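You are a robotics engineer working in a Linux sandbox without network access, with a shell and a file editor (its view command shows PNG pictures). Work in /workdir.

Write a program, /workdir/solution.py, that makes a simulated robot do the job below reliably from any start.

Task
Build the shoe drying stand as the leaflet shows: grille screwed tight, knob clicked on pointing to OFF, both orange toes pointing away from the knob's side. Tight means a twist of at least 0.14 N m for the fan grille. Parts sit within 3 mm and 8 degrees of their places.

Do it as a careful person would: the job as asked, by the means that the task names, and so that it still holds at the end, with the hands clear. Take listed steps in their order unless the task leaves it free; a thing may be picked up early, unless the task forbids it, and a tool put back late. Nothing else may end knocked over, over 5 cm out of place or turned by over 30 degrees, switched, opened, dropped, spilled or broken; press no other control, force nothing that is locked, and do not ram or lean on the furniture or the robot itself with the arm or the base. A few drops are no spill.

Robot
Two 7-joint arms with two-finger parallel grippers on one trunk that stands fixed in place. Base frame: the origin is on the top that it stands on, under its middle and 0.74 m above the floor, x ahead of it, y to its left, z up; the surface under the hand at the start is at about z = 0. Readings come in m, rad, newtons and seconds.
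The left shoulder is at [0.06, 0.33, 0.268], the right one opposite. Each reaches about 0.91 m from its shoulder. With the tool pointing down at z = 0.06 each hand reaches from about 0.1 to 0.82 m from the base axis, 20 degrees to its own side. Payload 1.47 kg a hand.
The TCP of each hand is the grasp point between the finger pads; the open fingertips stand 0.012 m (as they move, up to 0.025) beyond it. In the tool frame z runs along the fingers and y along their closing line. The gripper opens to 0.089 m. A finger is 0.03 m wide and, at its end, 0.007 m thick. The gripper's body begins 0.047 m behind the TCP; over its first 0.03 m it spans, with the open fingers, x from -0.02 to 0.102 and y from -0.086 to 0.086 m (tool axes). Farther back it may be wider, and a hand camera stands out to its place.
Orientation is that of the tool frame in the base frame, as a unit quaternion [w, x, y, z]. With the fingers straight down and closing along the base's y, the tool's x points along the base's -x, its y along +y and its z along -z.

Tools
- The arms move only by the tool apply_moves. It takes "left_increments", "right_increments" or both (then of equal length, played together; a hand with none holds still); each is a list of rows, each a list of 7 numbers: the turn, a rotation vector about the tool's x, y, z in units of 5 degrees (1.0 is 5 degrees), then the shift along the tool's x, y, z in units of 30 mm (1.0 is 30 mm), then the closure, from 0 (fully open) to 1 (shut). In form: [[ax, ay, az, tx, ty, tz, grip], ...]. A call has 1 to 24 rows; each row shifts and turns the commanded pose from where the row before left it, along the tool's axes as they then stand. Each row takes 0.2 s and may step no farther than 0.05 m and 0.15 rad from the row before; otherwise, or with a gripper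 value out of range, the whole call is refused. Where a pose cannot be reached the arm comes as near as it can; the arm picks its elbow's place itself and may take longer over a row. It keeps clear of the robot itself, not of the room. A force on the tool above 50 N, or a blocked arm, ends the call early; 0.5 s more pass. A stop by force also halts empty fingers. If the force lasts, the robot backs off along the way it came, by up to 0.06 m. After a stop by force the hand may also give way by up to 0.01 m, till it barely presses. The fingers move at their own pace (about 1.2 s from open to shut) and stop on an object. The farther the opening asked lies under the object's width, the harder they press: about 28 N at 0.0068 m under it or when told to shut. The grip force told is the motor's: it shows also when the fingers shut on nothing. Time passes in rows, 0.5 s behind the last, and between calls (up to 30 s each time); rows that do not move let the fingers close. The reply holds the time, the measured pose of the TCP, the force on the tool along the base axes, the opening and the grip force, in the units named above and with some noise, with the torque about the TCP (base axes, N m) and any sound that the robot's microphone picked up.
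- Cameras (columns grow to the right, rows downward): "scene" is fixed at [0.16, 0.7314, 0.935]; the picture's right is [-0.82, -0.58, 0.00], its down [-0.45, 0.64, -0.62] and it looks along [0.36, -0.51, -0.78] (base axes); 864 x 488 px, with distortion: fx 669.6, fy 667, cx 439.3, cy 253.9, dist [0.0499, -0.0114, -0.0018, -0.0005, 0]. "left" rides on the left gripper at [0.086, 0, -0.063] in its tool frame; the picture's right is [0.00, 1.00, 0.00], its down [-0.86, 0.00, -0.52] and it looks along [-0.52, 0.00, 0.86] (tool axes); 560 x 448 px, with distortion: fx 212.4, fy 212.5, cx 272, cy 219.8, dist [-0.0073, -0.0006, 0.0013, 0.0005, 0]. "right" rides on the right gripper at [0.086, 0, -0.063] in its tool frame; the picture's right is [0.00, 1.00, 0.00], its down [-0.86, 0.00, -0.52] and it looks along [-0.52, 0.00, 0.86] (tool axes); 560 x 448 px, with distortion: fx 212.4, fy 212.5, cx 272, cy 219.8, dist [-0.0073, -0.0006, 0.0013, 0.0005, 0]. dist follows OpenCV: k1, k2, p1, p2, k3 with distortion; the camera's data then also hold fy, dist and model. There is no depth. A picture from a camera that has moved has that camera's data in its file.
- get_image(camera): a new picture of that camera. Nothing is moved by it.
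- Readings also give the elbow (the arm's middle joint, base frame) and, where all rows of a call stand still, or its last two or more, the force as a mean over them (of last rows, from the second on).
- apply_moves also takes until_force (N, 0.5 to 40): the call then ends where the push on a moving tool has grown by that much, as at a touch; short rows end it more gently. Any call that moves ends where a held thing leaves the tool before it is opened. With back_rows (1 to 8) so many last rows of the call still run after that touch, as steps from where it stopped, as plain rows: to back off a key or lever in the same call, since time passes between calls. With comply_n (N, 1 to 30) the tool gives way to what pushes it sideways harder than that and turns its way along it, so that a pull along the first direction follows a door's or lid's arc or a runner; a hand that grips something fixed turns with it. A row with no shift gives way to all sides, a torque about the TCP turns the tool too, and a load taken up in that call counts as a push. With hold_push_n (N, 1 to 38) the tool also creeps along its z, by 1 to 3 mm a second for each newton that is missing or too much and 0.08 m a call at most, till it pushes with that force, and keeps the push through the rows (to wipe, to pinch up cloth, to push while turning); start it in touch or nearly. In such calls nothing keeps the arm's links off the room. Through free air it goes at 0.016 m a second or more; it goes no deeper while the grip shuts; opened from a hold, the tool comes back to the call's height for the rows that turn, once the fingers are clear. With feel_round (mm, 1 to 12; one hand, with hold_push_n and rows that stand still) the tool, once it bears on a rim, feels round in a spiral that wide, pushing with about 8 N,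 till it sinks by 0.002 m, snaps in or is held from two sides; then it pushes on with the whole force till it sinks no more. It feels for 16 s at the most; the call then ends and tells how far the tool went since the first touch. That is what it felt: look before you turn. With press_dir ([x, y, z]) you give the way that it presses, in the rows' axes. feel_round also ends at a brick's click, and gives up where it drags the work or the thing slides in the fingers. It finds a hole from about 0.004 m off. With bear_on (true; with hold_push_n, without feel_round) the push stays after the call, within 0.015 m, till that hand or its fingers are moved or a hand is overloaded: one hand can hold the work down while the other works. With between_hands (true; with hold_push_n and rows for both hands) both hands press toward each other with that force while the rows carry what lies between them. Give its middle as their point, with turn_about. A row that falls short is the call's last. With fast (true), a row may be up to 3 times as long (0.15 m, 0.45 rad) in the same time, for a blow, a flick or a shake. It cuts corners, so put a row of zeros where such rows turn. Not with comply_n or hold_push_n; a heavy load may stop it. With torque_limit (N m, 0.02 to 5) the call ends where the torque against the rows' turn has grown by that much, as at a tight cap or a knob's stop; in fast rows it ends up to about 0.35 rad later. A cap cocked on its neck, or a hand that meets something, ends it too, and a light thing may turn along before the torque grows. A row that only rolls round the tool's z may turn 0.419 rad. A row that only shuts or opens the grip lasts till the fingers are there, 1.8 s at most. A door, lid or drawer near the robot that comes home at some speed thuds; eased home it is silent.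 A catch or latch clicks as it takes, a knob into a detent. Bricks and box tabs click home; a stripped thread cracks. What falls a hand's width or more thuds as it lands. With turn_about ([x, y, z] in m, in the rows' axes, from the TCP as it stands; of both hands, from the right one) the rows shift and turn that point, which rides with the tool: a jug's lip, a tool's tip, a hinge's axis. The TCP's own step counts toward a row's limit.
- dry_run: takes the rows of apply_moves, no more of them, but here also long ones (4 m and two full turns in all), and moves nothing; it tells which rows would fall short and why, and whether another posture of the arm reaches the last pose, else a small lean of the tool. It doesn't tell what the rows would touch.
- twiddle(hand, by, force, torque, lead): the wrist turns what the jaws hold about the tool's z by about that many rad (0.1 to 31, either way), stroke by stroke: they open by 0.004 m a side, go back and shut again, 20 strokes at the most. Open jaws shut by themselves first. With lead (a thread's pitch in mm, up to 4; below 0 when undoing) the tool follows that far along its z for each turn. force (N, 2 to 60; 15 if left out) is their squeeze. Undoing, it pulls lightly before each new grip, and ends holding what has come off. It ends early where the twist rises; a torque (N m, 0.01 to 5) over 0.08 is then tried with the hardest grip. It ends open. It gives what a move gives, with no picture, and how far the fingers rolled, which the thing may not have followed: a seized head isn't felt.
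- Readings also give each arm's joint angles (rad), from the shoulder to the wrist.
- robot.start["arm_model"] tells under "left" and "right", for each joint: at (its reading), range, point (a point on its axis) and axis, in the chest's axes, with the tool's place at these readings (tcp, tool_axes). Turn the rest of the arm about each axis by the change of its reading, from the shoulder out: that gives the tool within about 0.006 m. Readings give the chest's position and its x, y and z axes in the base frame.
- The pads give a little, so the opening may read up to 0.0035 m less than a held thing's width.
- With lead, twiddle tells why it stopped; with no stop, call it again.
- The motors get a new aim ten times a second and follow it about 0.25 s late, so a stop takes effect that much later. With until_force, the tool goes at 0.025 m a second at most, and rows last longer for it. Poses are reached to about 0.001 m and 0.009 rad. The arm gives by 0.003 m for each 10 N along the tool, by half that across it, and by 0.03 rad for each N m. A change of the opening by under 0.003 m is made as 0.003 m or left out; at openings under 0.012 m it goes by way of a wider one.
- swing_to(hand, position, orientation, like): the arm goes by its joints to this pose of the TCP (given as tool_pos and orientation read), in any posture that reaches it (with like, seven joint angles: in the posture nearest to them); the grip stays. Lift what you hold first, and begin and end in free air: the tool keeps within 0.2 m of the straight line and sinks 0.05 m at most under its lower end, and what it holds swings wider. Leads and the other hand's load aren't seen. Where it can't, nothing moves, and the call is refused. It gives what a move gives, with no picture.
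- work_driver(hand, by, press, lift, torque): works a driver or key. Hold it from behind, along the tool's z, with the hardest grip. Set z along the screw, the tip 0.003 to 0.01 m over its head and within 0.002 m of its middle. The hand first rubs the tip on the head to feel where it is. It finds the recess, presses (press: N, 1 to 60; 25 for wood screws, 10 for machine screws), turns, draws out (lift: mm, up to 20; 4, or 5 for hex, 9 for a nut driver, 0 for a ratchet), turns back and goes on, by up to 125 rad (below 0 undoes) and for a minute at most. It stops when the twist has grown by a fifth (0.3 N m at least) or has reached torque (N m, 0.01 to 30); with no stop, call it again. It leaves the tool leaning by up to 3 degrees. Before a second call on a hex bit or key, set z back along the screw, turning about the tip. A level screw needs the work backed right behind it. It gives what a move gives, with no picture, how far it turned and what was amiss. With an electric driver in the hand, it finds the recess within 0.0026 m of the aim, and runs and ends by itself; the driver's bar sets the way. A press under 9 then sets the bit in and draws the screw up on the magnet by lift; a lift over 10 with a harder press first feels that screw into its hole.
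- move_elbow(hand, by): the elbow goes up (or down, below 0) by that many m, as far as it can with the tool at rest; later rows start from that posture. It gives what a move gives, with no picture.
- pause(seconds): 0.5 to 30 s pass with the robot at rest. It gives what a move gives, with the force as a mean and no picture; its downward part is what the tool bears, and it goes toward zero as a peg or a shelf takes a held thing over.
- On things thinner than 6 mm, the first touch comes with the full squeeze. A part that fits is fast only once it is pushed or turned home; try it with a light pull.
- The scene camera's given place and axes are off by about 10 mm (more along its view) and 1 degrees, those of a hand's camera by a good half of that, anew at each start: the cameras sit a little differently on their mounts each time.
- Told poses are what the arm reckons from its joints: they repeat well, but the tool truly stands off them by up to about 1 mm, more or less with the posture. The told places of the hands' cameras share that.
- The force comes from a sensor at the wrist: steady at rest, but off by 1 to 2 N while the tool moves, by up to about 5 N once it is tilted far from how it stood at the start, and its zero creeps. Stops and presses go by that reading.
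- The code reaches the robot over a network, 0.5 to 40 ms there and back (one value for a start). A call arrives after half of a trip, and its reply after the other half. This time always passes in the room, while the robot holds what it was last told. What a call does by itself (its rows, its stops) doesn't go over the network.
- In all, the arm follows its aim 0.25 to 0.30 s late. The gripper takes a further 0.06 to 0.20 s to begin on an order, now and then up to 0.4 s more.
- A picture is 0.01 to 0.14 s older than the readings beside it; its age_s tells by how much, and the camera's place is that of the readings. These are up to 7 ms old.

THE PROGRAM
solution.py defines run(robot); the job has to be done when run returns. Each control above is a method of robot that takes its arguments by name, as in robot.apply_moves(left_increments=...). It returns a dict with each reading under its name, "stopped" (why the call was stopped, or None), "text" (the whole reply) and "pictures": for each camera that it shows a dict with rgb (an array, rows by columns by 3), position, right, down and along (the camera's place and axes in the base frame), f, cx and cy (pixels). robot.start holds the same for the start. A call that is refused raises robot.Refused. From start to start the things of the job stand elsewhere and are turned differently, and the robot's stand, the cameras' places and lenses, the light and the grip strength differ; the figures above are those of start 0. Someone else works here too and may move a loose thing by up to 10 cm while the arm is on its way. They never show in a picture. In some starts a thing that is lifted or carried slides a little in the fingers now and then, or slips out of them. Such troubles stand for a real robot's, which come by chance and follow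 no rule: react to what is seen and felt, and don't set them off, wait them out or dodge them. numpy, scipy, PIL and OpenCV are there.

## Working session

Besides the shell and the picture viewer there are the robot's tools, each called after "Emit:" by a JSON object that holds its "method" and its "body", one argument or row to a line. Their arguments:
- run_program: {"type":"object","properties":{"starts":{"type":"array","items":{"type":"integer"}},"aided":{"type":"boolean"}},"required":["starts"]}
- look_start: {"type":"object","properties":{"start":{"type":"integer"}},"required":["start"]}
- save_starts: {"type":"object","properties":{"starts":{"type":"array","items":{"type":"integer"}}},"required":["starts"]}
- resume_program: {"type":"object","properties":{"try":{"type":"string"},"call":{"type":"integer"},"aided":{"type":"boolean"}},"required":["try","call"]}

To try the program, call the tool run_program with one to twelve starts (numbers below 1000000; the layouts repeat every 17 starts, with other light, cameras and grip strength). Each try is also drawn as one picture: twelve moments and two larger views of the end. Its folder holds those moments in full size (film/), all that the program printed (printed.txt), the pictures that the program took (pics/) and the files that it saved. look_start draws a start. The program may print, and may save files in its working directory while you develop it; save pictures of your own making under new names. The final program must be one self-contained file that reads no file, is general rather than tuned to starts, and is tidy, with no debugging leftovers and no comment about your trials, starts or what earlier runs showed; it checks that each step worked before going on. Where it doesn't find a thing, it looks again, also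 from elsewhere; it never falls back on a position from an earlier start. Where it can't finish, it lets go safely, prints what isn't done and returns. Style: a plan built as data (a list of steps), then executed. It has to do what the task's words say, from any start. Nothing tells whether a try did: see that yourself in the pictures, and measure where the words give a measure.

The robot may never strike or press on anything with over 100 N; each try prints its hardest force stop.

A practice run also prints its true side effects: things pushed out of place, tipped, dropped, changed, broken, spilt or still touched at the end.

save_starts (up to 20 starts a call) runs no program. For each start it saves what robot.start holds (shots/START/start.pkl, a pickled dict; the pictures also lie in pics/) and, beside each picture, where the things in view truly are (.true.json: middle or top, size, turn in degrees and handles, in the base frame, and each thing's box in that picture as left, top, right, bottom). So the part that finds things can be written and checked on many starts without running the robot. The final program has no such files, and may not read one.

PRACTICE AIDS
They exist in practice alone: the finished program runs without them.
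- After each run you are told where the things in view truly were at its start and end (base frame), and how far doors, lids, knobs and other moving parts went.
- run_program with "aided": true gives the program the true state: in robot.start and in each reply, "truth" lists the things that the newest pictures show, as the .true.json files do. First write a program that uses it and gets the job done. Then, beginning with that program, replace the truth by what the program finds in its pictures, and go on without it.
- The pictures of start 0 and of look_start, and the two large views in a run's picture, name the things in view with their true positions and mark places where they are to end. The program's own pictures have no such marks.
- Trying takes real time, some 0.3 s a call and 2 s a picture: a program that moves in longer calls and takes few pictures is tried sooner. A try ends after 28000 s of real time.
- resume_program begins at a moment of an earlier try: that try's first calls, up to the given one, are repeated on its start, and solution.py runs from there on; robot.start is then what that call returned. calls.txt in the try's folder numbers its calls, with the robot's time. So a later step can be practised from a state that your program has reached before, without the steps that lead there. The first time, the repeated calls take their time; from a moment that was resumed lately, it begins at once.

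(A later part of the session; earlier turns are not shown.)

```bash
cd /workdir && cat runs/014_start0/trace.txt | cut -c1-230 | head -190
```

```text
SURVEY
TAKE #38 t=61.7 fan wheel left [ 0.36 12.81  0.05 -0.   -0.   17.19] cost 0.0
    held p16 w=0.0133 err=[-1.1  0.9 -0. ] yaw=0 tilt=0 grip [-0.1 -0.  47.5]
  INSERT fan wheel [  0.5  -34.28   0.1   -0.23  -0.01  18.75] home z=0.0995
      regauge fan wheel p17 n1 0.53/98 err=[0.8 1.2 0.5] yaw=0 tilt=0
      regauge fan wheel p17 n1 0.44/97 err=[ 0.3  1.3 -0. ] yaw=0 tilt=0
    #57 l {'hold_push_n': 10, 'comply_n': 2} z=0.0991 F=[-0.2, -0.8, 7.5] M=[0.08, 0.03, -0.02] w=0.0133
    gauge fan wheel p18 -0.4 sup=0.85 err=[-1.   1.  -0.4] yaw=0 tilt=0
TAKE #60 t=105.1 grille left [  0.24 -64.28   0.03  -0.    -0.     4.28] cost 0.2
    held p20 w=0.0593 err=[-1.3  1.7 -0. ] yaw=0 tilt=0 grip [ 0.1  0.4 27.4]
  INSERT grille [  0.5  -34.27   0.1   -0.07   0.09   8.58] home z=0.0984
      regauge grille p21 n1 0.63/684 err=[-1.5  1.  -0.7] yaw=0 tilt=0
      regauge grille p21 n1 0.50/681 err=[-1.7  1.1 -0.3] yaw=0 tilt=0
    gauge grille p22 6.0 sup=0.81 err=[-1.3  0.2 -0. ] yaw=0 tilt=0
TAKE #80 t=126.7 grille left [  0.5  -34.39   0.1   -0.    -0.     4.39] cost 1.2
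    held p24 w=0.0597 err=[-1.8  0.2 -0. ] yaw=0 tilt=0 grip [ 0.2  0.8 27.6]
    #88 l {'hold_push_n': 6, 'comply_n': 3, 'torque_limit': 0.22} z=0.104 F=[1.6, 1.5, 5.2] M=[0.09, 0.06, 0.02] w=0.0597
    #89 l {'by': 15, 'force': 20, 'torque': 0.22, 'lead': 3} z=0.097 F=[0.0, 0.0, 0.1] M=[0.0, 0.0, -0.01] w=0.0737 fingers rolled: 10.647 strokes: 6 stopped: the twist at the wrist rose to the torque asked for
    gauge grille p25 0.9 sup=0.83 err=[-0.5  2.1  0.9] yaw=0 tilt=0
TAKE #92 t=185.3 knob left [  0.33 -39.77   0.03  -0.     0.   -65.23] cost 0.0
    held p27 w=0.0281 err=[-0.   2.3  0. ] yaw=-0.3 tilt=0 grip [-0.3  0.4 30.8]
  INSERT knob [  0.52 -41.81   0.08   0.35  -0.1   38.96] home z=0.0828
      regauge knob p28 n1 0.61/67 err=[-0.5  0.6 -0.2] yaw=-0.5 tilt=0
      regauge knob p28 n1 0.54/69 err=[-0.5  0.6  0.2] yaw=-0.5 tilt=0
    #108 l {'until_force': 6} z=0.0957 F=[-0.4, 0.2, 0.7] M=[-0.01, -0.02, -0.01] w=0.0281 stopped in row 6 (left hand): force
    #109 l {'hold_push_n': 10, 'comply_n': 2} z=0.0951 F=[-1.2, 0.9, 10.6] M=[0.07, 0.01, 0.01] w=0.0281
    #110 l {'hold_push_n': 14, 'feel_round': 4} z=0.0839 F=[-0.5, 0.2, 1.2] M=[0.01, -0.01, 0.01] w=0.0281 the left tool went since the first touch: [0.0014, 0.0025, -0.0116] stopped in row 3 (left hand): it sank and bears again, 
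    #111 l {'hold_push_n': 16, 'comply_n': 2} z=0.0836 F=[-2.8, 1.0, 16.7] M=[0.05, 0.03, 0.0] w=0.0281
!!! TROUBLE #113 p28 the left arm did not get there: it fell short
LOOK AT [ 0.45 -0.02  0.06]
TAKE #124 t=239.9 knob left [  0.52 -41.69   0.08  -0.     0.   -18.31] cost 1.2
    held p34 w=0.0281 err=[-1.1  0.9 -1.2] yaw=4.1 tilt=0 grip [-0.1  0.6 30.6]
  INSERT knob [  0.52 -41.69   0.08   0.69   0.89 -17.44] home z=0.0826
      regauge knob p35 n1 0.69/68 err=[-1.   1.6 -0.6] yaw=3.6 tilt=1
      regauge knob p35 n1 0.67/68 err=[-1.1  1.6 -0.6] yaw=3.6 tilt=1
    #142 l {'until_force': 6} z=0.0948 F=[-0.4, 0.2, 0.2] M=[0.01, -0.05, 0.0] w=0.0281 stopped in row 7 (left hand): force
    #143 l {'hold_push_n': 10, 'comply_n': 2} z=0.0948 F=[-0.1, 0.8, 10.1] M=[0.01, -0.02, 0.0] w=0.0281
    #144 l {'hold_push_n': 14, 'feel_round': 4} z=0.083 F=[-0.5, 0.2, 1.7] M=[0.02, -0.04, 0.01] w=0.0281 the left tool went since the first touch: [-0.0022, 0.0015, -0.0116] stopped in row 3 (left hand): it sank and bears again, 
    #145 l {'hold_push_n': 16, 'comply_n': 2} z=0.0827 F=[-0.9, 1.5, 15.6] M=[-0.01, -0.02, -0.01] w=0.0281
!!! TROUBLE #147 p35 the left arm did not get there: it fell short
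LOOK AT [ 0.45 -0.02  0.06]
TAKE #158 t=301.9 knob right [ 0.5  38.48  0.08 -0.    0.   -8.48] cost 1.2
    held p41 w=0.0277 err=[-0.2 -0.9 -1.9] yaw=-4.8 tilt=0 grip [-0.3  1.2 31.6]
  INSERT knob [ 0.5  38.56  0.08  2.06 -0.1  -1.51] home z=0.0836
      regauge knob p42 n1 0.66/72 err=[-0.4 -0.6 -1.3] yaw=-5.1 tilt=2
      regauge knob p42 n1 0.65/72 err=[-0.4 -0.7 -1.4] yaw=-5.1 tilt=2
    #174 r {'until_force': 6} z=0.0943 F=[0.4, -0.3, -0.5] M=[0.05, 0.07, 0.0] w=0.0277 stopped in row 7 (right hand): force
    #175 r {'hold_push_n': 10, 'comply_n': 2} z=0.0863 F=[0.0, -1.0, 10.5] M=[0.01, -0.01, 0.01] w=0.0281
    gauge knob p43 1.3 sup=0.65 err=[ 0.8  0.9 -0.7] yaw=-7.5 tilt=0
    #186 r {'hold_push_n': 15, 'comply_n': 3} z=0.0959 F=[-1.6, -2.1, 14.5] M=[-0.05, 0.17, 0.01] w=0.0
    #187 r {'hold_push_n': 24, 'comply_n': 3} z=0.0947 F=[-2.0, -0.9, 21.8] M=[-0.03, 0.18, 0.0] w=0.0 heard: snap
!!! TROUBLE #190 p44 the right arm did not get there: it fell short
LOOK AT [ 0.45 -0.02  0.06]
    gauge knob p50 -0.4 sup=0.75 err=[ 0.5 -0.4 -0.4] yaw=-8.1 tilt=0
TAKE #209 t=370.0 filter left [  0.51 -55.6    0.05  -0.    -0.    34.31] cost 0.0
    held p52 w=0.0122 err=[-1.2  1.5 -0. ] yaw=-0.2 tilt=0 grip [-0.8  0.4 52.5]
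  INSERT filter [  0.47 -26.61   0.1    0.06  -0.1   19.59] home z=0.1045
      regauge filter p53 n1 0.71/67 err=[-1.5  1.  -0.4] yaw=-0.1 tilt=0
      regauge filter p53 n1 0.69/68 err=[-1.4  1.  -0. ] yaw=-0.1 tilt=0
    #227 l {'until_force': 6} z=0.1222 F=[-0.4, 0.4, -0.3] M=[-0.02, -0.07, 0.01] w=0.0122 stopped in row 7 (left hand): force
    #228 l {'hold_push_n': 10, 'comply_n': 2} z=0.1117 F=[-2.5, 1.0, 8.2] M=[0.03, 0.02, 0.03] w=0.0122
    #229 l {'hold_push_n': 14, 'feel_round': 4} z=0.1044 F=[-0.7, 0.0, 0.3] M=[-0.03, -0.02, -0.02] w=0.0122 the left tool went since the first touch: [0.0, 0.0004, -0.0072] stopped in row 3 (left hand): it sank and bears again, o
    #230 l {'hold_push_n': 16, 'comply_n': 2} z=0.1043 F=[-0.6, -0.8, 16.1] M=[0.13, 0.35, 0.01] w=0.0122
!!! TROUBLE #232 p53 the left arm did not get there: it fell short
LOOK AT [0.48 0.12 0.07]
TAKE #241 t=423.4 filter left [  0.47 -26.57   0.1   -0.    -0.    19.5 ] cost 1.2
    held p59 w=0.0122 err=[-1.4  0.1 -0.2] yaw=0.5 tilt=1 grip [-0.3  0.8 52.9]
  INSERT filter [  0.47 -26.56   0.1    0.58  -0.13  19.47] home z=0.1049
      regauge filter p60 n1 0.75/67 err=[-1.3  0.7  0.3] yaw=0.0 tilt=1
      regauge filter p60 n1 0.72/67 err=[-1.1  0.7  0.2] yaw=0.0 tilt=1
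    #257 l {'until_force': 6} z=0.1177 F=[-0.1, -0.5, -0.3] M=[-0.1, -0.06, 0.01] w=0.0122 stopped in row 10 (left hand): force
    #258 l {'hold_push_n': 10, 'comply_n': 2} z=0.1102 F=[-1.9, -0.7, 7.9] M=[-0.05, -0.05, 0.01] w=0.0122
    #259 l {'hold_push_n': 14, 'feel_round': 4} z=0.105 F=[-0.4, -0.1, -0.5] M=[-0.04, -0.05, 0.02] w=0.0122 the left tool went since the first touch: [-0.0002, -0.0001, -0.0053] stopped in row 3 (left hand): it sank and bears aga
    #260 l {'hold_push_n': 16, 'comply_n': 2} z=0.1049 F=[0.7, 0.5, 14.9] M=[-0.07, 0.1, 0.0] w=0.0122
!!! TROUBLE #262 p60 the left arm did not get there: it fell short
LOOK AT [0.48 0.12 0.08]
TAKE #271 t=467.5 filter left [  0.47 -26.54   0.1   -0.    -0.    19.88] cost 1.2
    held p66 w=0.0122 err=[-1.6  0.7  0. ] yaw=-0.1 tilt=1 grip [-0.2  0.4 53.2]
  INSERT filter [  0.47 -26.56   0.11  -0.11   0.78  19.52] home z=0.1052
      regauge filter p67 n1 0.72/68 err=[-2.   0.6 -0. ] yaw=-0.1 tilt=1
      regauge filter p67 n1 0.67/70 err=[-1.8  0.6 -0.1] yaw=-0.1 tilt=1
    #287 l {'until_force': 6} z=0.1175 F=[0.9, -0.3, -2.4] M=[-0.09, -0.11, -0.02] w=0.0122 stopped in row 11 (left hand): force
    #288 l {'hold_push_n': 10, 'comply_n': 2} z=0.1078 F=[-1.3, -0.2, 7.3] M=[-0.06, -0.05, 0.0] w=0.0122
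    gauge filter p68 1.5 sup=0.72 err=[-2.5  0.6 -0.6] yaw=0.9 tilt=2
TAKE #291 t=493.0 long duct left [ 0.44  5.83  0.08 -0.   -0.   22.88] cost 0.0
    held p70 w=0.0338 err=[-1.2 -0.4 -0. ] yaw=0.2 tilt=0 grip [-0.   0.7 82.3]
  INSERT front long duct [  0.45 -19.71   0.13   0.1    3.26  12.83] home z=0.1341
      regauge long duct p71 n1 0.65/178 err=[-1.6 -0.2 -0.4] yaw=0.1 tilt=3
      regauge long duct p71 n1 0.59/179 err=[-2.  -0.1 -0.1] yaw=0.1 tilt=3
    #307 l {'until_force': 6} z=0.1517 F=[-0.6, 0.0, 0.5] M=[-0.04, -0.02, -0.01] w=0.0338 stopped in row 4 (left hand): force
    #308 l {'hold_push_n': 10, 'comply_n': 2} z=0.1514 F=[-1.2, 1.2, 10.2] M=[-0.19, -0.08, 0.0] w=0.0338
    #309 l {'hold_push_n': 14, 'feel_round': 4} z=0.1348 F=[-0.5, 0.1, 0.7] M=[-0.06, -0.09, 0.0] w=0.0338 the left tool went since the first touch: [0.0033, -0.0027, -0.0165] stopped in row 3 (left hand): it sank and bears again,
    #310 l {'hold_push_n': 16, 'comply_n': 2} z=0.1345 F=[-1.0, 1.1, 13.7] M=[-0.23, -0.19, -0.01] w=0.0338
    gauge front long duct p72 2.0 sup=0.70 err=[-2.   0.4  0.6] yaw=1.4 tilt=0
TAKE #313 t=534.4 long duct right [ 0.31 58.99  0.08 -0.    0.   -7.57] cost 0.0
    held p74 w=0.0338 err=[ 0.1 -0.8 -0. ] yaw=0.5 tilt=0 grip [-0.1  1.1 82.3]
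  INSERT front long duct [  0.46  32.82   0.13   9.13  -3.51 -39.44] home z=0.1324
      regauge long duct p75 n1 0.61/181 err=[-0.5 -0.4  0.4] yaw=0.3 tilt=10
      regauge long duct p75 n1 0.57/179 err=[-0.9 -0.3  0.1] yaw=0.3 tilt=10
    #330 r {'until_force': 6} z=0.1528 F=[0.1, 0.8, 0.8] M=[-0.04, 0.08, 0.04] w=0.0338 stopped in row 3 (right hand): force
!!! TROUBLE #330 p75 the right arm did not get there: stopped in row 3 (right hand): the force on the tool changed by as much as was asked; the commanded pose now lies on the row's line, as far along as the tool got
  SETDOWN [ 0.38 62.26  0.08 11.4  14.24 52.92]
      regauge long duct p76 n1 0.61/179 err=[1.1 0.  0.4] yaw=0.0 tilt=18
      regauge long duct p76 n1 0.51/180 err=[ 1.  -0.5 -0.4] yaw=0.1 tilt=18
    #337 r {'until_force': 3} z=0.0838 F=[0.0, -0.1, 0.4] M=[-0.03, -0.01, 0.03] w=0.0338 stopped in row 7 (right hand): force
      review long duct p77 n1 0.15/154 err=[12.9  7.9  3. ] yaw=-2.6 tilt=0
!!! TROUBLE #340 p77 the long duct is not where it was
LOOK AT [0.23 0.   0.05]
      review long duct p81 n4 0.15/491 err=[13.3  6.3  3. ] yaw=-0.7 tilt=0
TAKE #351 t=594.4 long duct right [  0.36  64.85   0.08  -0.     0.   -39.8 ] cost 0.0
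    held p83 w=0.0338 err=[-0.2 -1.1 -0. ] yaw=-0.5 tilt=0 grip [-0.8  0.3 82. ]
  INSERT front long duct [  0.46  32.08   0.12 -27.11   9.56 -37.  ] home z=0.1175
      regauge long duct p84 n1 0.65/178 err=[-0.2 -0.3  1.1] yaw=-4.0 tilt=28
      regauge long duct p84 n1 0.58/177 err=[-0.  -0.8  0.3] yaw=-4.0 tilt=28
      review base p84 n1 0.21/283 err=[ 0.7  5.  -4.8] yaw=0.0 tilt=0
!!! TROUBLE #367 p84 the base is not where it was
  SETDOWN [  0.39  64.25   0.08  -8.87  25.67 -66.44]
      regauge long duct p85 n1 0.74/180 err=[-0.4 -0.3  0.4] yaw=1.2 tilt=27
      regauge long duct p85 n1 0.73/177 err=[-0.4 -0.3  0.2] yaw=1.2 tilt=27
!!! TROUBLE #372 p85 the base is not where it was
  SETDOWN [  0.39  63.1    0.08   2.17  26.99 -96.11]
      regauge long duct p86 n1 0.79/179 err=[-0.6 -0.5  0.3] yaw=0.0 tilt=27
      regauge long duct p86 n1 0.78/177 err=[-0.8 -0.5  0.1] yaw=0.0 tilt=27
!!! TROUBLE #377 p86 the base is not where it was
  SETDOWN [  0.39  62.99   0.08   2.66  27.03 -95.57]
      regauge long duct p87 n1 0.75/179 err=[-0.7 -0.2  0.4] yaw=0.3 tilt=27
      regauge long duct p87 n1 0.76/179 err=[-0.7 -0.2  0.4] yaw=0.3 tilt=27
!!! TROUBLE #382 p87 the base is not where it was
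  SETDOWN [  0.39  63.     0.08   2.51  26.84 -95.61]
      regauge long duct p88 n1 0.76/179 err=[-1.2 -0.4 -0. ] yaw=0.3 tilt=26
      regauge long duct p88 n1 0.71/177 err=[-1.4 -0.5 -0.4] yaw=0.3 tilt=26
!!! TROUBLE #386 p88 the base is not where it was
  SETDOWN [  0.39  63.     0.08   2.51  26.84 -95.61]
      regauge long duct p89 n1 0.80/179 err=[-0.6 -0.6  0.7] yaw=0.3 tilt=27
      regauge long duct p89 n1 0.70/179 err=[-0.6 -0.9  0.2] yaw=0.3 tilt=27
!!! TROUBLE #390 p89 the base is not where it was
  SETDOWN [  0.39  63.     0.08   2.5   26.73 -95.62]
      regauge long duct p90 n1 0.74/178 err=[-0.5 -0.6  0.5] yaw=0.3 tilt=27
      regauge long duct p90 n1 0.73/179 err=[-0.5 -0.6  0.5] yaw=0.3 tilt=27
!!! TROUBLE #394 p90 the base is not where it was
  SETDOWN [  0.39  63.     0.08   2.51  26.84 -95.61]
      regauge long duct p91 n1 0.77/179 err=[-0.7 -0.3 -0. ] yaw=0.3 tilt=27
      regauge long duct p91 n1 0.77/178 err=[-0.8 -0.3 -0.1] yaw=0.3 tilt=27
!!! TROUBLE #398 p91 the base is not where it was
```

View /workdir/runs/014_start0/film.png

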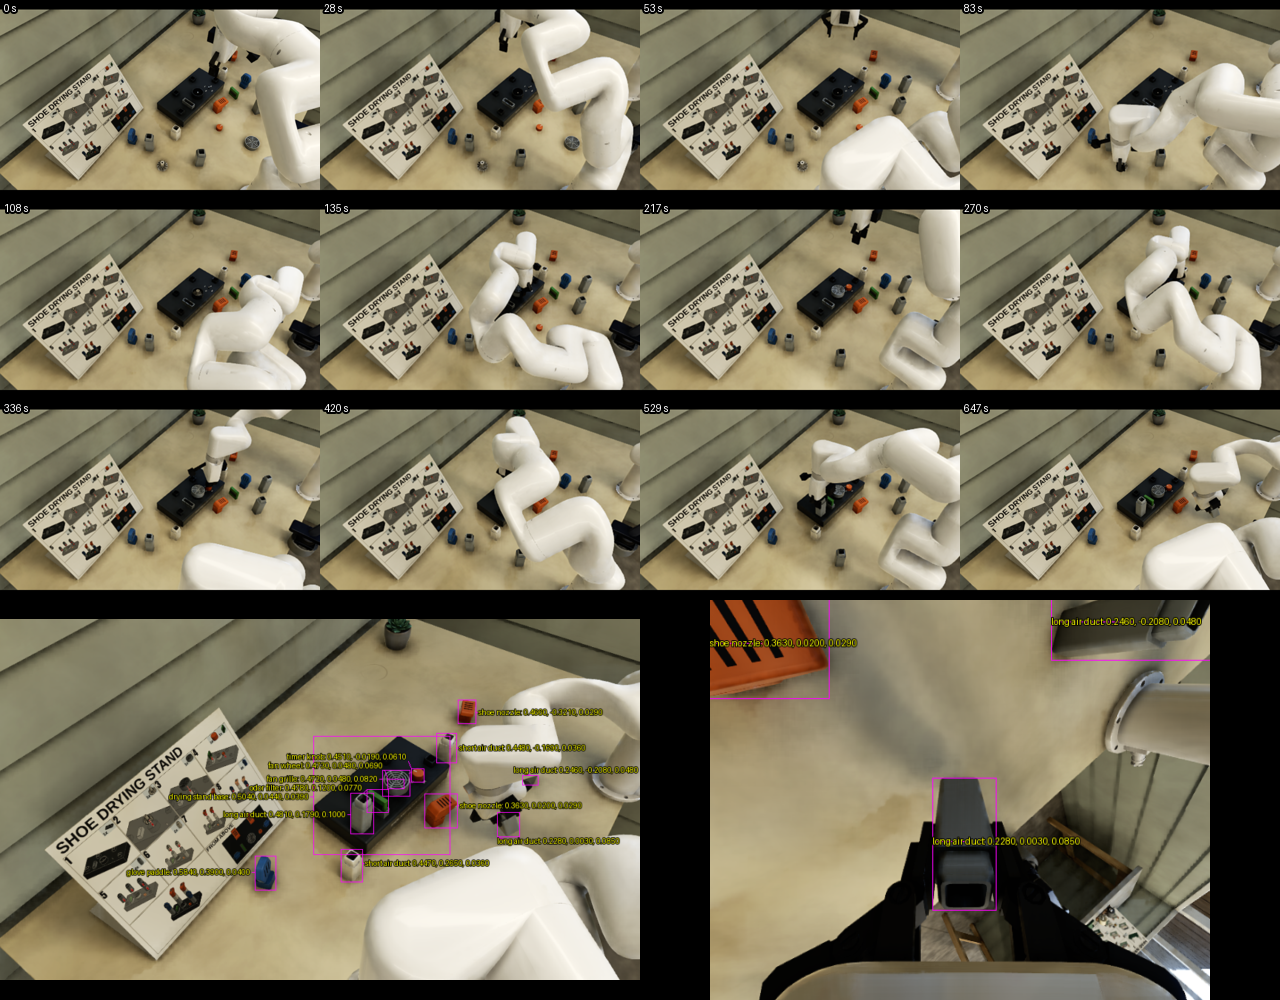

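```bash
cd /workdir && wc -l src/*.py dev/*.py && cat src/a_geometry.py src/b_kit.py src/c_arm.py
```

```text
   197 src/a_geometry.py
   178 src/b_kit.py
   148 src/c_arm.py
   337 src/d_sight.py
    92 src/e_room.py
   255 src/f_plan.py
   166 src/g_watch.py
   339 src/h_build.py
    31 dev/ba.py
   105 dev/dims.py
    60 dev/ex_base.py
    21 dev/ex_survey.py
    19 dev/layouts.py
    27 dev/lib.py
     8 dev/mkroom.py
    44 dev/models.py
    11 dev/mont.py
    13 dev/showfit.py
     6 dev/sub.py
     8 dev/t.py
    11 dev/t_cal.py
     8 dev/t_cls.py
    22 dev/t_col.py
    18 dev/t_find.py
    12 dev/t_one.py
    22 dev/t_parts.py
    24 dev/t_plan.py
    10 dev/t_seed.py
    66 dev/tail.py
     7 dev/truth.py
    24 dev/u.py
  2289 total
import collections
import contextlib
import functools
import itertools
from dataclasses import dataclass, field, replace

import cv2
import numpy as np
from scipy import ndimage
from scipy.spatial import ConvexHull
from scipy.spatial.transform import Rotation

MM = 0.001
HANDS = ("left", "right")


# ---------------------------------------------------------------- geometry

def frame(rotation=np.eye(3), place=(0, 0, 0)):
    pose = np.eye(4)
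    pose[:3, :3], pose[:3, 3] = rotation, place
    return pose


def shift(x=0.0, y=0.0, z=0.0):
    return frame(place=(x, y, z))


def turn(axis, degrees):
    i = "xyz".index(axis)
    j, k = (i + 1) % 3, (i + 2) % 3
    pose = np.eye(4)
    pose[j, j] = pose[k, k] = np.cos(np.radians(degrees))
    pose[k, j] = np.sin(np.radians(degrees))
    pose[j, k] = -pose[k, j]
    return pose


def inverse(pose):
    return frame(pose[:3, :3].T, -pose[:3, :3].T @ pose[:3, 3])


def apply(pose, points):
    return np.asarray(points) @ pose[:3, :3].T + pose[:3, 3]


def spin(vectors):
    """Rotation matrices for rotation vectors."""
    vectors = np.array(vectors, float)
    return Rotation.from_rotvec(vectors.reshape(-1, 3)).as_matrix().reshape(vectors.shape + (3,))


def from_step(step):
    """The pose made of a shift and a rotation vector (six numbers)."""
    return frame(spin(step[3:]), step[:3])


def to_step(pose):
    return np.r_[pose[:3, 3], Rotation.from_matrix(pose[:3, :3]).as_rotvec()]


def gap(a, b):
    """Distance (m) and angle (degrees) between two poses."""
    step = to_step(inverse(a) @ b)
    return np.linalg.norm(step[:3]), np.degrees(np.linalg.norm(step[3:]))


def blend(a, b, share):
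    return a @ from_step(to_step(inverse(a) @ b) * share)


def heading(pose):
    return np.degrees(np.arctan2(pose[1, 0], pose[0, 0]))


def wrap(degrees, period=360):
    return (degrees + period / 2) % period - period / 2


def unit(vectors):
    return vectors / (np.linalg.norm(vectors, axis=-1, keepdims=True) + 1e-12)


def dot(a, b):
    return np.einsum("...i,...i->...", a, b)


def outline(half_x, half_y, radius, z, at=(0, 0), steps=4):
    """A level rectangle with round corners, counterclockwise."""
    points = []
    for corner, (sx, sy) in enumerate([(1, 1), (-1, 1), (-1, -1), (1, -1)]):
        for angle in (corner + np.linspace(0, 1, steps)) * np.pi / 2:
            points.append((at[0] + sx * (half_x - radius) + radius * np.cos(angle),
                           at[1] + sy * (half_y - radius) + radius * np.sin(angle), z))
    return np.array(points)


def circle(radius, z, at=(0, 0), steps=32):
    angle = np.arange(steps) * 2 * np.pi / steps
    return np.c_[at[0] + radius * np.cos(angle), at[1] + radius * np.sin(angle), np.full(steps, z)]


def prism(half_x, half_y, radius, bottom, top, bevel, at=(0, 0)):
    """A block with round upright edges and a bevel round its top."""
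    return np.vstack([outline(half_x, half_y, radius, bottom, at),
                      outline(half_x, half_y, radius, top - bevel, at),
                      outline(half_x - bevel, half_y - bevel, max(radius - bevel, radius / 4), top, at)])


def drum(radius, bottom, top, at=(0, 0), steps=32):
    return np.vstack([circle(radius, bottom, at, steps), circle(radius, top, at, steps)])


def block(xs, ys, zs):
    return np.array(list(itertools.product(xs, ys, zs)), float)


def slab(profile, half, bevel, axis):
    """A convex counterclockwise profile (across, up), drawn out along x or y, with bevelled rims."""
    profile = np.array(profile, float)
    along = unit(np.roll(profile, -1, 0) - profile)
    inward = np.c_[-along[:, 1], along[:, 0]]
    before = np.roll(inward, 1, 0)
    inner = profile + bevel * (inward + before) / (1 + dot(inward, before))[:, None]
    layers = [(inner, -half), (profile, bevel - half), (profile, half - bevel), (inner, half)]
    points = np.vstack([np.c_[np.full(len(rim), offset), rim] for rim, offset in layers])
    return points if axis == "x" else points[:, [1, 0, 2]]


class Shape:
    """A union of convex solids with marks on it, given in mm.

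    A mark is a flat loop of points with the dark side on its left, seen from outside,
    and a sign: 1 if the loop is dark within, -1 if it is light within.
    """

    def __init__(self, solids, marks=()):
        self.solids = [np.asarray(solid, float) * MM for solid in solids]
        loops = [np.asarray(loop, float) * MM for loop, _ in marks]
        self.points = np.vstack(self.solids + loops)
        self.middles = np.array([(solid.min(0) + solid.max(0)) / 2 for solid in self.solids])
        self.radii = np.array([np.linalg.norm(solid - middle, axis=1).max()
                               for solid, middle in zip(self.solids, self.middles)])
        self.middle = (self.points.min(0) + self.points.max(0)) / 2
        self.radius = np.linalg.norm(self.points - self.middle, axis=1).max()
        self.planes, edges, first = [], [], 0
        for number, solid in enumerate(self.solids):
            hull = ConvexHull(solid)
            self.planes.append(np.unique(hull.equations.round(6) + 0.0, axis=0))
            for face, corner in np.ndindex(hull.neighbors.shape):
                other = hull.neighbors[face, corner]
                one, two = hull.equations[face, :3], hull.equations[other, :3]
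                if face < other and one @ two < 1 - 1e-9:
                    ends = np.delete(hull.simplices[face], corner) + first
                    edges.append((ends, one, two, unit(one + two), number))
            first += len(solid)
        for loop, (_, sign) in zip(loops, marks):
            following = np.roll(loop, -1, 0)
            normal = unit(np.cross(loop, following).sum(0))
            for i, along in enumerate(unit(following - loop)):
                ends = np.array([i, (i + 1) % len(loop)]) + first
                edges.append((ends, normal, -normal, sign * np.cross(along, normal), -1))
            first += len(loop)
        self.ends, self.face, self.other_face, self.outward, self.owner = map(np.array, zip(*edges))

    def cloud(self):
        """Points all over the surface, closer together on small solids."""
        points = []
        for solid, radius in zip(self.solids, self.radii):
            spacing = np.clip(radius / 7, 0.004, 0.012)
            for corners in solid[ConvexHull(solid).simplices]:
                count = int(np.ptp(corners, axis=0).max() / spacing) + 1
                shares = np.array([(i, j, count - i - j) for i in range(count + 1) for j in range(count + 1 - i)])
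                points.append(shares @ corners / count)
        points = np.vstack(points)
        return points[np.unique((points / 0.003).round(), axis=0, return_index=True)[1]]

    def distance(self, points):
        """A lower bound on the distance of each point from the shape; below zero within it."""
        return np.min([(points @ planes[:, :3].T + planes[:, 3]).max(1) for planes in self.planes], axis=0)

    def hits(self, eyes, rays, swell=0.0):
        """Where each ray enters each solid, in lengths of the ray (inf for a miss)."""
        eyes, rays = np.broadcast_arrays(eyes, rays)
        result = np.full((len(self.solids), len(rays)), np.inf)
        to_middles = self.middles[:, None] - eyes
        ahead = np.maximum(dot(to_middles, unit(rays)), 0)
        near = dot(to_middles, to_middles) - ahead ** 2 < (self.radii[:, None] + swell) ** 2
        for number in np.flatnonzero(near.any(1)):
            normals, offsets = self.planes[number][:, :3].T, self.planes[number][:, 3]
            rate = rays[near[number]] @ normals + 1e-12
            at = (swell - eyes[near[number]] @ normals - offsets) / rate
            enter = np.where(rate < 0, at, 0).max(1)
            leave = np.where(rate > 0, at, np.inf).min(1)
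            result[number, near[number]] = np.where(enter < leave, enter, np.inf)
        return result


# ---------------------------------------------------------------- the kit (sizes in mm)

@dataclass(eq=False)
class Kind:
    """A kind of thing. Its frame has its origin under the middle of its foot."""
    name: str
    shape: Shape
    colour: str = None
    period: int = 360       # the turn after which it is the same again; 0 if it is round
    pinches: tuple = ()     # (closing axes, point between the pads, width); the first is the one for mounting
    topples: tuple = ()     # turns into the other poses in which it can lie, the easiest to right first
    spots: tuple = ()       # (point, colour) where it shows another colour

    def rests(self):
        """Its poses on a level top, the upright one first."""
        turns = [np.eye(4)] + [turn(*topple) for topple in self.topples]
        return [shift(z=-apply(pose, np.vstack(self.shape.solids))[:, 2].min()) @ pose for pose in turns]


@dataclass(eq=False)
class Thing:
    kind: Kind
    pose: np.ndarray
    lost: bool = False

    @property
    def middle(self):
        return apply(self.pose, self.kind.shape.middle)

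    @property
    def top(self):
        return apply(self.pose, self.kind.shape.points)[:, 2].max()

    @property
    def upright(self):
        return self.pose[2, 2] > 0.98


@dataclass(eq=False)
class Seat:
    """Where a part belongs, in the base's frame."""
    name: str
    kind: Kind
    place: tuple
    entry: float            # how far above its place the part meets the seat
    proud: float = 0        # how far above its place it stands till it is screwed or clicked home
    on: "Seat" = None

    def pose(self, base):
        return base.pose @ shift(*np.array(self.place) * MM)


DECK = 52
REAR, FRONT = [(-62, 45.8), (62, 45.8)], [(-130, -40.5), (130, -40.5)]
HOUSING, SLOT, SHAFT = (0, -32.4), (-71.8, -36.7), (69.8, -45.6)


def base_shape():
    solids = [prism(160, 80, 7, 0, 51.6, 4), drum(27, DECK, 78, HOUSING), prism(9.9, 28.6, 1, DECK, 72.7, 0.3, SLOT),
              drum(3, DECK, 63.7, SHAFT, 12)] + [prism(13.5, 13.5, 4, DECK, 68, 1.5, at) for at in REAR + FRONT]
    marks = [(outline(9.6, 9.6, 2, 68, at), 1) for at in REAR + FRONT]
    marks += [(circle(23.2, 78, HOUSING), 1), (circle(2.5, 74.4, HOUSING, 12), -1), (circle(2.7, 63.7, SHAFT, 12), -1),
              (outline(9.9, 28.6, 0.3, 72.7, SLOT, 2), -1), (outline(7.6, 26.3, 0.3, 72.7, SLOT, 2), 1)]
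    return Shape(solids, marks)


def duct_shape(body):
    return Shape([prism(17, 17, 5.5, 0, body, 0.7), prism(13.4, 13.4, 3.5, body, body + 16, 3)],
                 [(outline(9.5, 9.5, 3, body + 16), 1)])


def nozzle_shape():
    toe = [(-17, 26), (16.6, 26), (45.5, 46.5), (43.5, 58.2), (-6.1, 57.8), (-16.2, 45.1)]
    return Shape([prism(17, 17, 5.5, 0, 26, 0.7), slab(toe, 17, 1.9, "x")],
                 [(outline(11, 1.5, 0.2, 58.1, (0, 5.5 + 8 * i), 2), 1) for i in range(4)])


def both_faces(across, up, half, axis):
    """A dark upright rectangle on two opposite faces."""
    loop = np.array([(half, across[i], up[j]) for i, j in [(0, 0), (1, 0), (1, 1), (0, 1)]], float)
    return [(apply(turn("z", angle + (90 if axis == "y" else 0)), loop), 1) for angle in (0, 180)]


def paddle_shape():
    edge = [(15.7, 26), (25.3, 50.5), (17.7, 73.5), (9, 80)]
    blade = slab(edge + [(-x, z) for x, z in edge[::-1]], 8, 2.4, "y")
    slots = [mark for x in (-10, 0, 10) for mark in both_faces((x - 1.5, x + 1.5), (41.5, 66.5), 8, "y")]
    return Shape([prism(17, 17, 5.5, 0, 25, 0.7), blade], slots)


def fan_shape():
    return Shape([drum(21, 0, 1.4), drum(20.2, 1.4, 14), drum(7, 14, 34)],
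                 [(circle(2.8, 34, steps=12), 1), (circle(7, 34), -1)])


def grille_shape():
    return Shape([drum(30, 0, 22)], [(circle(26.5 - 3 * i, 22), (-1) ** i) for i in range(6)])


def knob_shape():
    return Shape([drum(14, 0, 18)], [(outline(1.3, 4.6, 0.1, 18, (0, 7.5), 2), -1)])


def filter_shape():
    return Shape([prism(6, 25, 1.2, 0, 46, 1.5)], both_faces((-20.4, 20.4), (13.6, 32.3), 6, "x"))


def leaflet_shape():
    lean = turn("x", 62)
    sheet = apply(lean, block((-210, 210), (0, 300), (-2, 0)))
    return Shape([sheet], [(apply(lean, outline(64, 32, 0.1, 0, (100, 44), 2)), 1)])


def fingertip(opening):
    """How far the fingertips stand beyond the TCP."""
    return np.sqrt(55 ** 2 - (opening / 2 - 9) ** 2) - 30


@functools.lru_cache(maxsize=None)
def hand_shape(opening):
    """The gripper with its linkage and wrist, in the tool's frame."""
    y, tip = opening / 2, fingertip(opening)
    solids = [block((-20, 20), (-56, 56), (-47, -150)), block((-60, 38), (-45, 45), (-100, -160)),
              drum(46, -290, -160, steps=12)]
    for side in (1, -1):
        solids += [block((-15, 15), (side * y, side * (y + 7)), (tip, tip - 10)),
                   block((-16, 16), (side * y, side * (y + 13)), (tip - 7, tip - 42)),
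                   np.vstack([block((-12, 12), (side * (y + 1), side * (y + 18)), (tip - 38,)),
                              block((-12, 12), (side * (y + 26),), (tip - 50,)),
                              block((-12, 12), (side * 10, side * (y + 42)), (tip - 70, tip - 78))])]
    return Shape(solids)


def duct(name, body, colour):
    return Kind(name, duct_shape(body), colour, 90,
                pinches=[("xy", (0, 0, body - 12), 34), ("xy", (0, 0, 16), 34)],
                topples=[("x", 90), ("x", 180)], spots=[((0, 0, body + 16), "black")])


BASE = Kind("base", base_shape(), "black", pinches=[("round", (*HOUSING, 68), 53)])
LEAFLET = Kind("leaflet", leaflet_shape(), spots=[
    (apply(turn("x", 62), (x, y, 0)), colour) for x, y, colour in
    [(75, 68, "orange"), (125, 68, "orange"), (49, 28, "blue"), (152, 28, "blue"), (50, 58, "black"),
     (100, 60, "black"), (150, 58, "black"), (15, 45, "light"), (185, 45, "light"), (150, 92, "light")]])
WALL = Kind("wall behind the leaflet", Shape([block((-1500, 1500), (275, 700), (0, 900))]))
COLUMN = Kind("column of the robot", Shape([drum(65, 0, 900, steps=16)]))

FAN = Kind("fan wheel", fan_shape(), "pale", 0, pinches=[("round", (0, 0, 33), 14), ("round", (0, 0, 7), 42)],
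           topples=[("x", 112), ("x", 180)], spots=[((4, 0, 34), "white"), ((-4, 0, 34), "white")])
GRILLE = Kind("grille", grille_shape(), "grey", 0, pinches=[("round", (0, 0, 17), 60)],
              topples=[("x", 90), ("x", 180)])
KNOB = Kind("knob", knob_shape(), "orange", pinches=[("round", (0, 0, 16), 28)], topples=[("x", 90), ("x", 180)])
FILTER = Kind("filter", filter_shape(), "green", 180, pinches=[("x", (0, 0, 38), 12), ("y", (0, 0, 32), 50)],
              topples=[("y", 90), ("x", 90)])
LONG_DUCT = duct("long duct", 80, "grey")
SHORT_DUCT = duct("short duct", 55, "white")
NOZZLE = Kind("nozzle", nozzle_shape(), "orange",
              pinches=[("x", (0, 3, 37), 34), ("y", (0, 14, 45), 62), ("y", (0, 0, 12), 34)],
              topples=[("x", 90), ("x", -121.5), ("y", 90), ("y", -90), ("x", 180)])
PADDLE = Kind("paddle", paddle_shape(), "blue", 180,
              pinches=[("y", (0, 0, 57), 16), ("x", (0, 0, 48), 50), ("xy", (0, 0, 12), 34)],
              topples=[("x", 99.5), ("x", 90), ("y", 80.7), ("x", 180)])
PARTS = {NOZZLE: 2, PADDLE: 2, FILTER: 1, KNOB: 1, LONG_DUCT: 4, GRILLE: 1, SHORT_DUCT: 2, FAN: 1}

FAN_SEAT = Seat("fan wheel", FAN, (*HOUSING, DECK), entry=24)
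GRILLE_SEAT = Seat("grille", GRILLE, (*HOUSING, 71), entry=7, proud=6)
KNOB_SEAT = Seat("knob", KNOB, (*SHAFT, DECK), entry=13, proud=2)
FILTER_SEAT = Seat("filter", FILTER, (*SLOT, DECK), entry=21)
REAR_SEATS = [Seat("rear long duct", LONG_DUCT, (*at, DECK), entry=16) for at in REAR]
FRONT_SEATS = [Seat("front long duct", LONG_DUCT, (*at, DECK), entry=16) for at in FRONT]
SHORT_SEATS = [Seat("short duct", SHORT_DUCT, (*seat.place[:2], DECK + 80), entry=16, on=seat) for seat in REAR_SEATS]
NOZZLE_SEATS = [Seat("nozzle", NOZZLE, (*seat.place[:2], DECK + 135), entry=16, on=seat) for seat in SHORT_SEATS]
PADDLE_SEATS = [Seat("paddle", PADDLE, (*seat.place[:2], DECK + 80), entry=16, on=seat) for seat in FRONT_SEATS]
SEATS = [FAN_SEAT, GRILLE_SEAT, KNOB_SEAT, FILTER_SEAT,
         *REAR_SEATS, *FRONT_SEATS, *SHORT_SEATS, *NOZZLE_SEATS, *PADDLE_SEATS]


# ---------------------------------------------------------------- moving an arm

FULL_OPENING = 0.0889
STRETCH = 0.640
FLIP = turn("x", 180)
RADIUS, AZIMUTH, HEIGHT, ROLL = 0, 1, 2, 5


class Trouble(Exception):
    """Something did not go as planned; the step has to be planned anew from what is seen."""


class Arm:
    """One arm. Its ways are laid out in polar form about its shoulder:
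    radius, azimuth, height, two angles of lean, and the roll of the camera away from outward.
    """

    def __init__(self, robot, hand, readings):
        self.robot, self.hand, self.readings = robot, hand, readings
        self.side = 1 if hand == "left" else -1
        chest = frame(np.array(readings["chest axes"]).T, readings["chest position"])
        self.shoulder = apply(chest, readings["arm_model"][hand]["point"][1])
        x, y, z = apply(inverse(self.pose), readings["pictures"][hand]["position"]) / MM
        self.camera_shape = Shape([np.vstack([block((x - 22, x + 32), (y - 24, y + 24), (z + 19, z - 40)),
                                              block((30,), (-15, 15), (-110, -150))])])
        self.closure = 0.0
        self.sounds = ""

    @property
    def pose(self):
        w, x, y, z = self.readings[self.hand + "_orientation"]
        return frame(Rotation.from_quat([x, y, z, w]).as_matrix(), self.readings[self.hand + "_tool_pos"])

    @property
    def opening(self):
        return self.readings[self.hand + "_opening"]

    @property
    def here(self):
        """The present pose in polar form, with the roll wound as the wrist is."""
        polar = self.polar(self.pose)
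        wrist = self.side * np.degrees(self.readings[self.hand + "_joint angles"][6])
        polar[ROLL] = wrist + wrap(polar[ROLL] - wrist)
        return polar

    def cloud(self, opening):
        """Points all over the hand and its camera, in the tool's frame."""
        return np.vstack([hand_shape(round(opening / MM)).cloud, self.camera_shape.cloud])

    def polar(self, poses):
        x, y = np.moveaxis(poses[..., :2, 3] - self.shoulder[:2], -1, 0)
        azimuth = np.arctan2(y, x)
        local = spin(-azimuth[..., None] * [0, 0, 1]) @ poses[..., :3, :3] @ FLIP[:3, :3]
        up = local[..., 2]
        lean = unit(np.cross([0, 0, 1], up)) * np.arccos(np.clip(up[..., 2:], -1, 1))
        rest = spin(-lean) @ local
        roll = np.arctan2(rest[..., 1, 0], rest[..., 0, 0])
        return np.stack([np.hypot(x, y), np.degrees(azimuth), poses[..., 2, 3],
                         np.degrees(lean[..., 0]), np.degrees(lean[..., 1]), np.degrees(roll)], -1)

    def poses(self, polar):
        angle = np.radians(polar)
        result = np.zeros(polar.shape[:-1] + (4, 4))
        result[..., :3, :3] = (spin(angle[..., [AZIMUTH]] * [0, 0, 1]) @ spin(angle[..., 3:] * [1, 1, 0])
                               @ spin(angle[..., [ROLL]] * [0, 0, 1]) @ FLIP[:3, :3])
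        result[..., 0, 3] = self.shoulder[0] + polar[..., RADIUS] * np.cos(angle[..., AZIMUTH])
        result[..., 1, 3] = self.shoulder[1] + polar[..., RADIUS] * np.sin(angle[..., AZIMUTH])
        result[..., 2, 3], result[..., 3, 3] = polar[..., HEIGHT], 1
        return result

    @staticmethod
    def wrist_offset(polar):
        """From the TCP to the wrist's centre: outward, sideways, up."""
        up = spin(np.radians(polar[..., 3:]) * [1, 1, 0])[..., 2]
        return 0.247 * up + 0.076 * unit(up * up[..., :1] - [1, 0, 0])

    def forearm(self, polar):
        """Points along the lowest line that the forearm's underside can take."""
        wrist = self.wrist_offset(polar) + polar[:, [RADIUS, RADIUS, HEIGHT]] * [1, 0, 1]
        elbow = np.array([0.16, 0, self.shoulder[2] + 0.03])
        line = wrist[:, None] + (elbow - wrist)[:, None] * np.linspace(0, 0.7, 14)[:, None]
        points = np.hstack([line + offset for offset in [(0, 0, -0.055), (0, 0.04, -0.04), (0, -0.04, -0.04)]])
        return points @ spin(-np.radians(polar[:, [AZIMUTH]]) * [0, 0, 1]) + self.shoulder * [1, 1, 0]

    def radius_range(self, polar):
        """The least and the greatest radius at which this height and lean can be had."""
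        out, across, up = np.moveaxis(self.wrist_offset(polar), -1, 0)
        rise = polar[..., HEIGHT] + up - self.shoulder[2]
        return 0.14 - out, np.sqrt(np.maximum(STRETCH ** 2 - across ** 2 - rise ** 2, 0)) - out

    def within_reach(self, polar, rise=0.0):
        result = np.array(polar, float)
        result[..., HEIGHT] += rise
        result[..., RADIUS] = np.clip(result[..., RADIUS], *self.radius_range(result))
        return result

    def leg(self, start, end, step=0.04):
        """Polar waypoints from start to end, each no more than a row from the one before."""
        fine = self.within_reach(np.linspace(start, end, 41))
        poses = self.poses(fine)
        moved = np.linalg.norm(np.diff(poses[:, :3, 3], axis=0), axis=1)
        turned = np.linalg.norm(np.diff(poses[:, :3, :3], axis=0), axis=(1, 2)) / np.sqrt(2)
        rows = np.r_[0, np.cumsum(np.maximum(moved / step, turned / 0.125) + 1e-6)]
        marks = np.linspace(0, rows[-1], int(np.ceil(rows[-1])) + 1)[1:]
        return np.stack([np.interp(marks, rows, column) for column in fine.T], -1)

    def command(self, control, **arguments):
        reply = getattr(self.robot, control)(**arguments)
        self.readings.update(reply)
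        self.sounds += "".join(line for line in reply["text"].splitlines() if line.startswith("heard"))
        return reply

    def rows(self, poses):
        steps = [to_step(inverse(a) @ b) for a, b in zip([self.pose, *poses], poses)]
        return [np.r_[np.degrees(step[3:]) / 5, step[:3] / 0.03, self.closure].tolist() for step in steps]

    def play(self, rows, **options):
        return self.command("apply_moves", **{self.hand + "_increments": rows}, **options)

    def stand(self, count, **options):
        return self.play([[0.0] * 6 + [self.closure]] * count, **options)

    def follow(self, waypoints, **options):
        """Move through free air; being stopped or falling short is trouble."""
        for part in np.array_split(self.poses(waypoints), -(-len(waypoints) // 24)):
            stopped = self.play(self.rows(list(part)), **options)["stopped"]
            distance, angle = gap(self.pose, part[-1])
            if stopped or distance > 0.008 or angle > 1.4:
                raise Trouble(f"the {self.hand} arm did not get there: {stopped or 'it fell short'}")

    def could_follow(self, legs):
        """Ask the robot whether it could take these legs one after the other."""
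        marks = np.vstack([leg[::-8][::-1] for leg in legs])[-24:]
        reply = self.robot.dry_run(**{self.hand + "_increments": self.rows(list(self.poses(marks)))})
        return "fall short" not in reply["text"]

    def go(self, target, step=0.02, **options):
        """A short straight move."""
        start = self.pose
        distance, angle = gap(start, target)
        count = min(int(max(distance / step, angle / 7)) + 1, 24)
        return self.play(self.rows([blend(start, target, (i + 1) / count) for i in range(count)]), **options)

    def set_opening(self, width):
        self.closure = float(np.clip(1 - width / FULL_OPENING, 0, 1))
        return self.stand(1)
```

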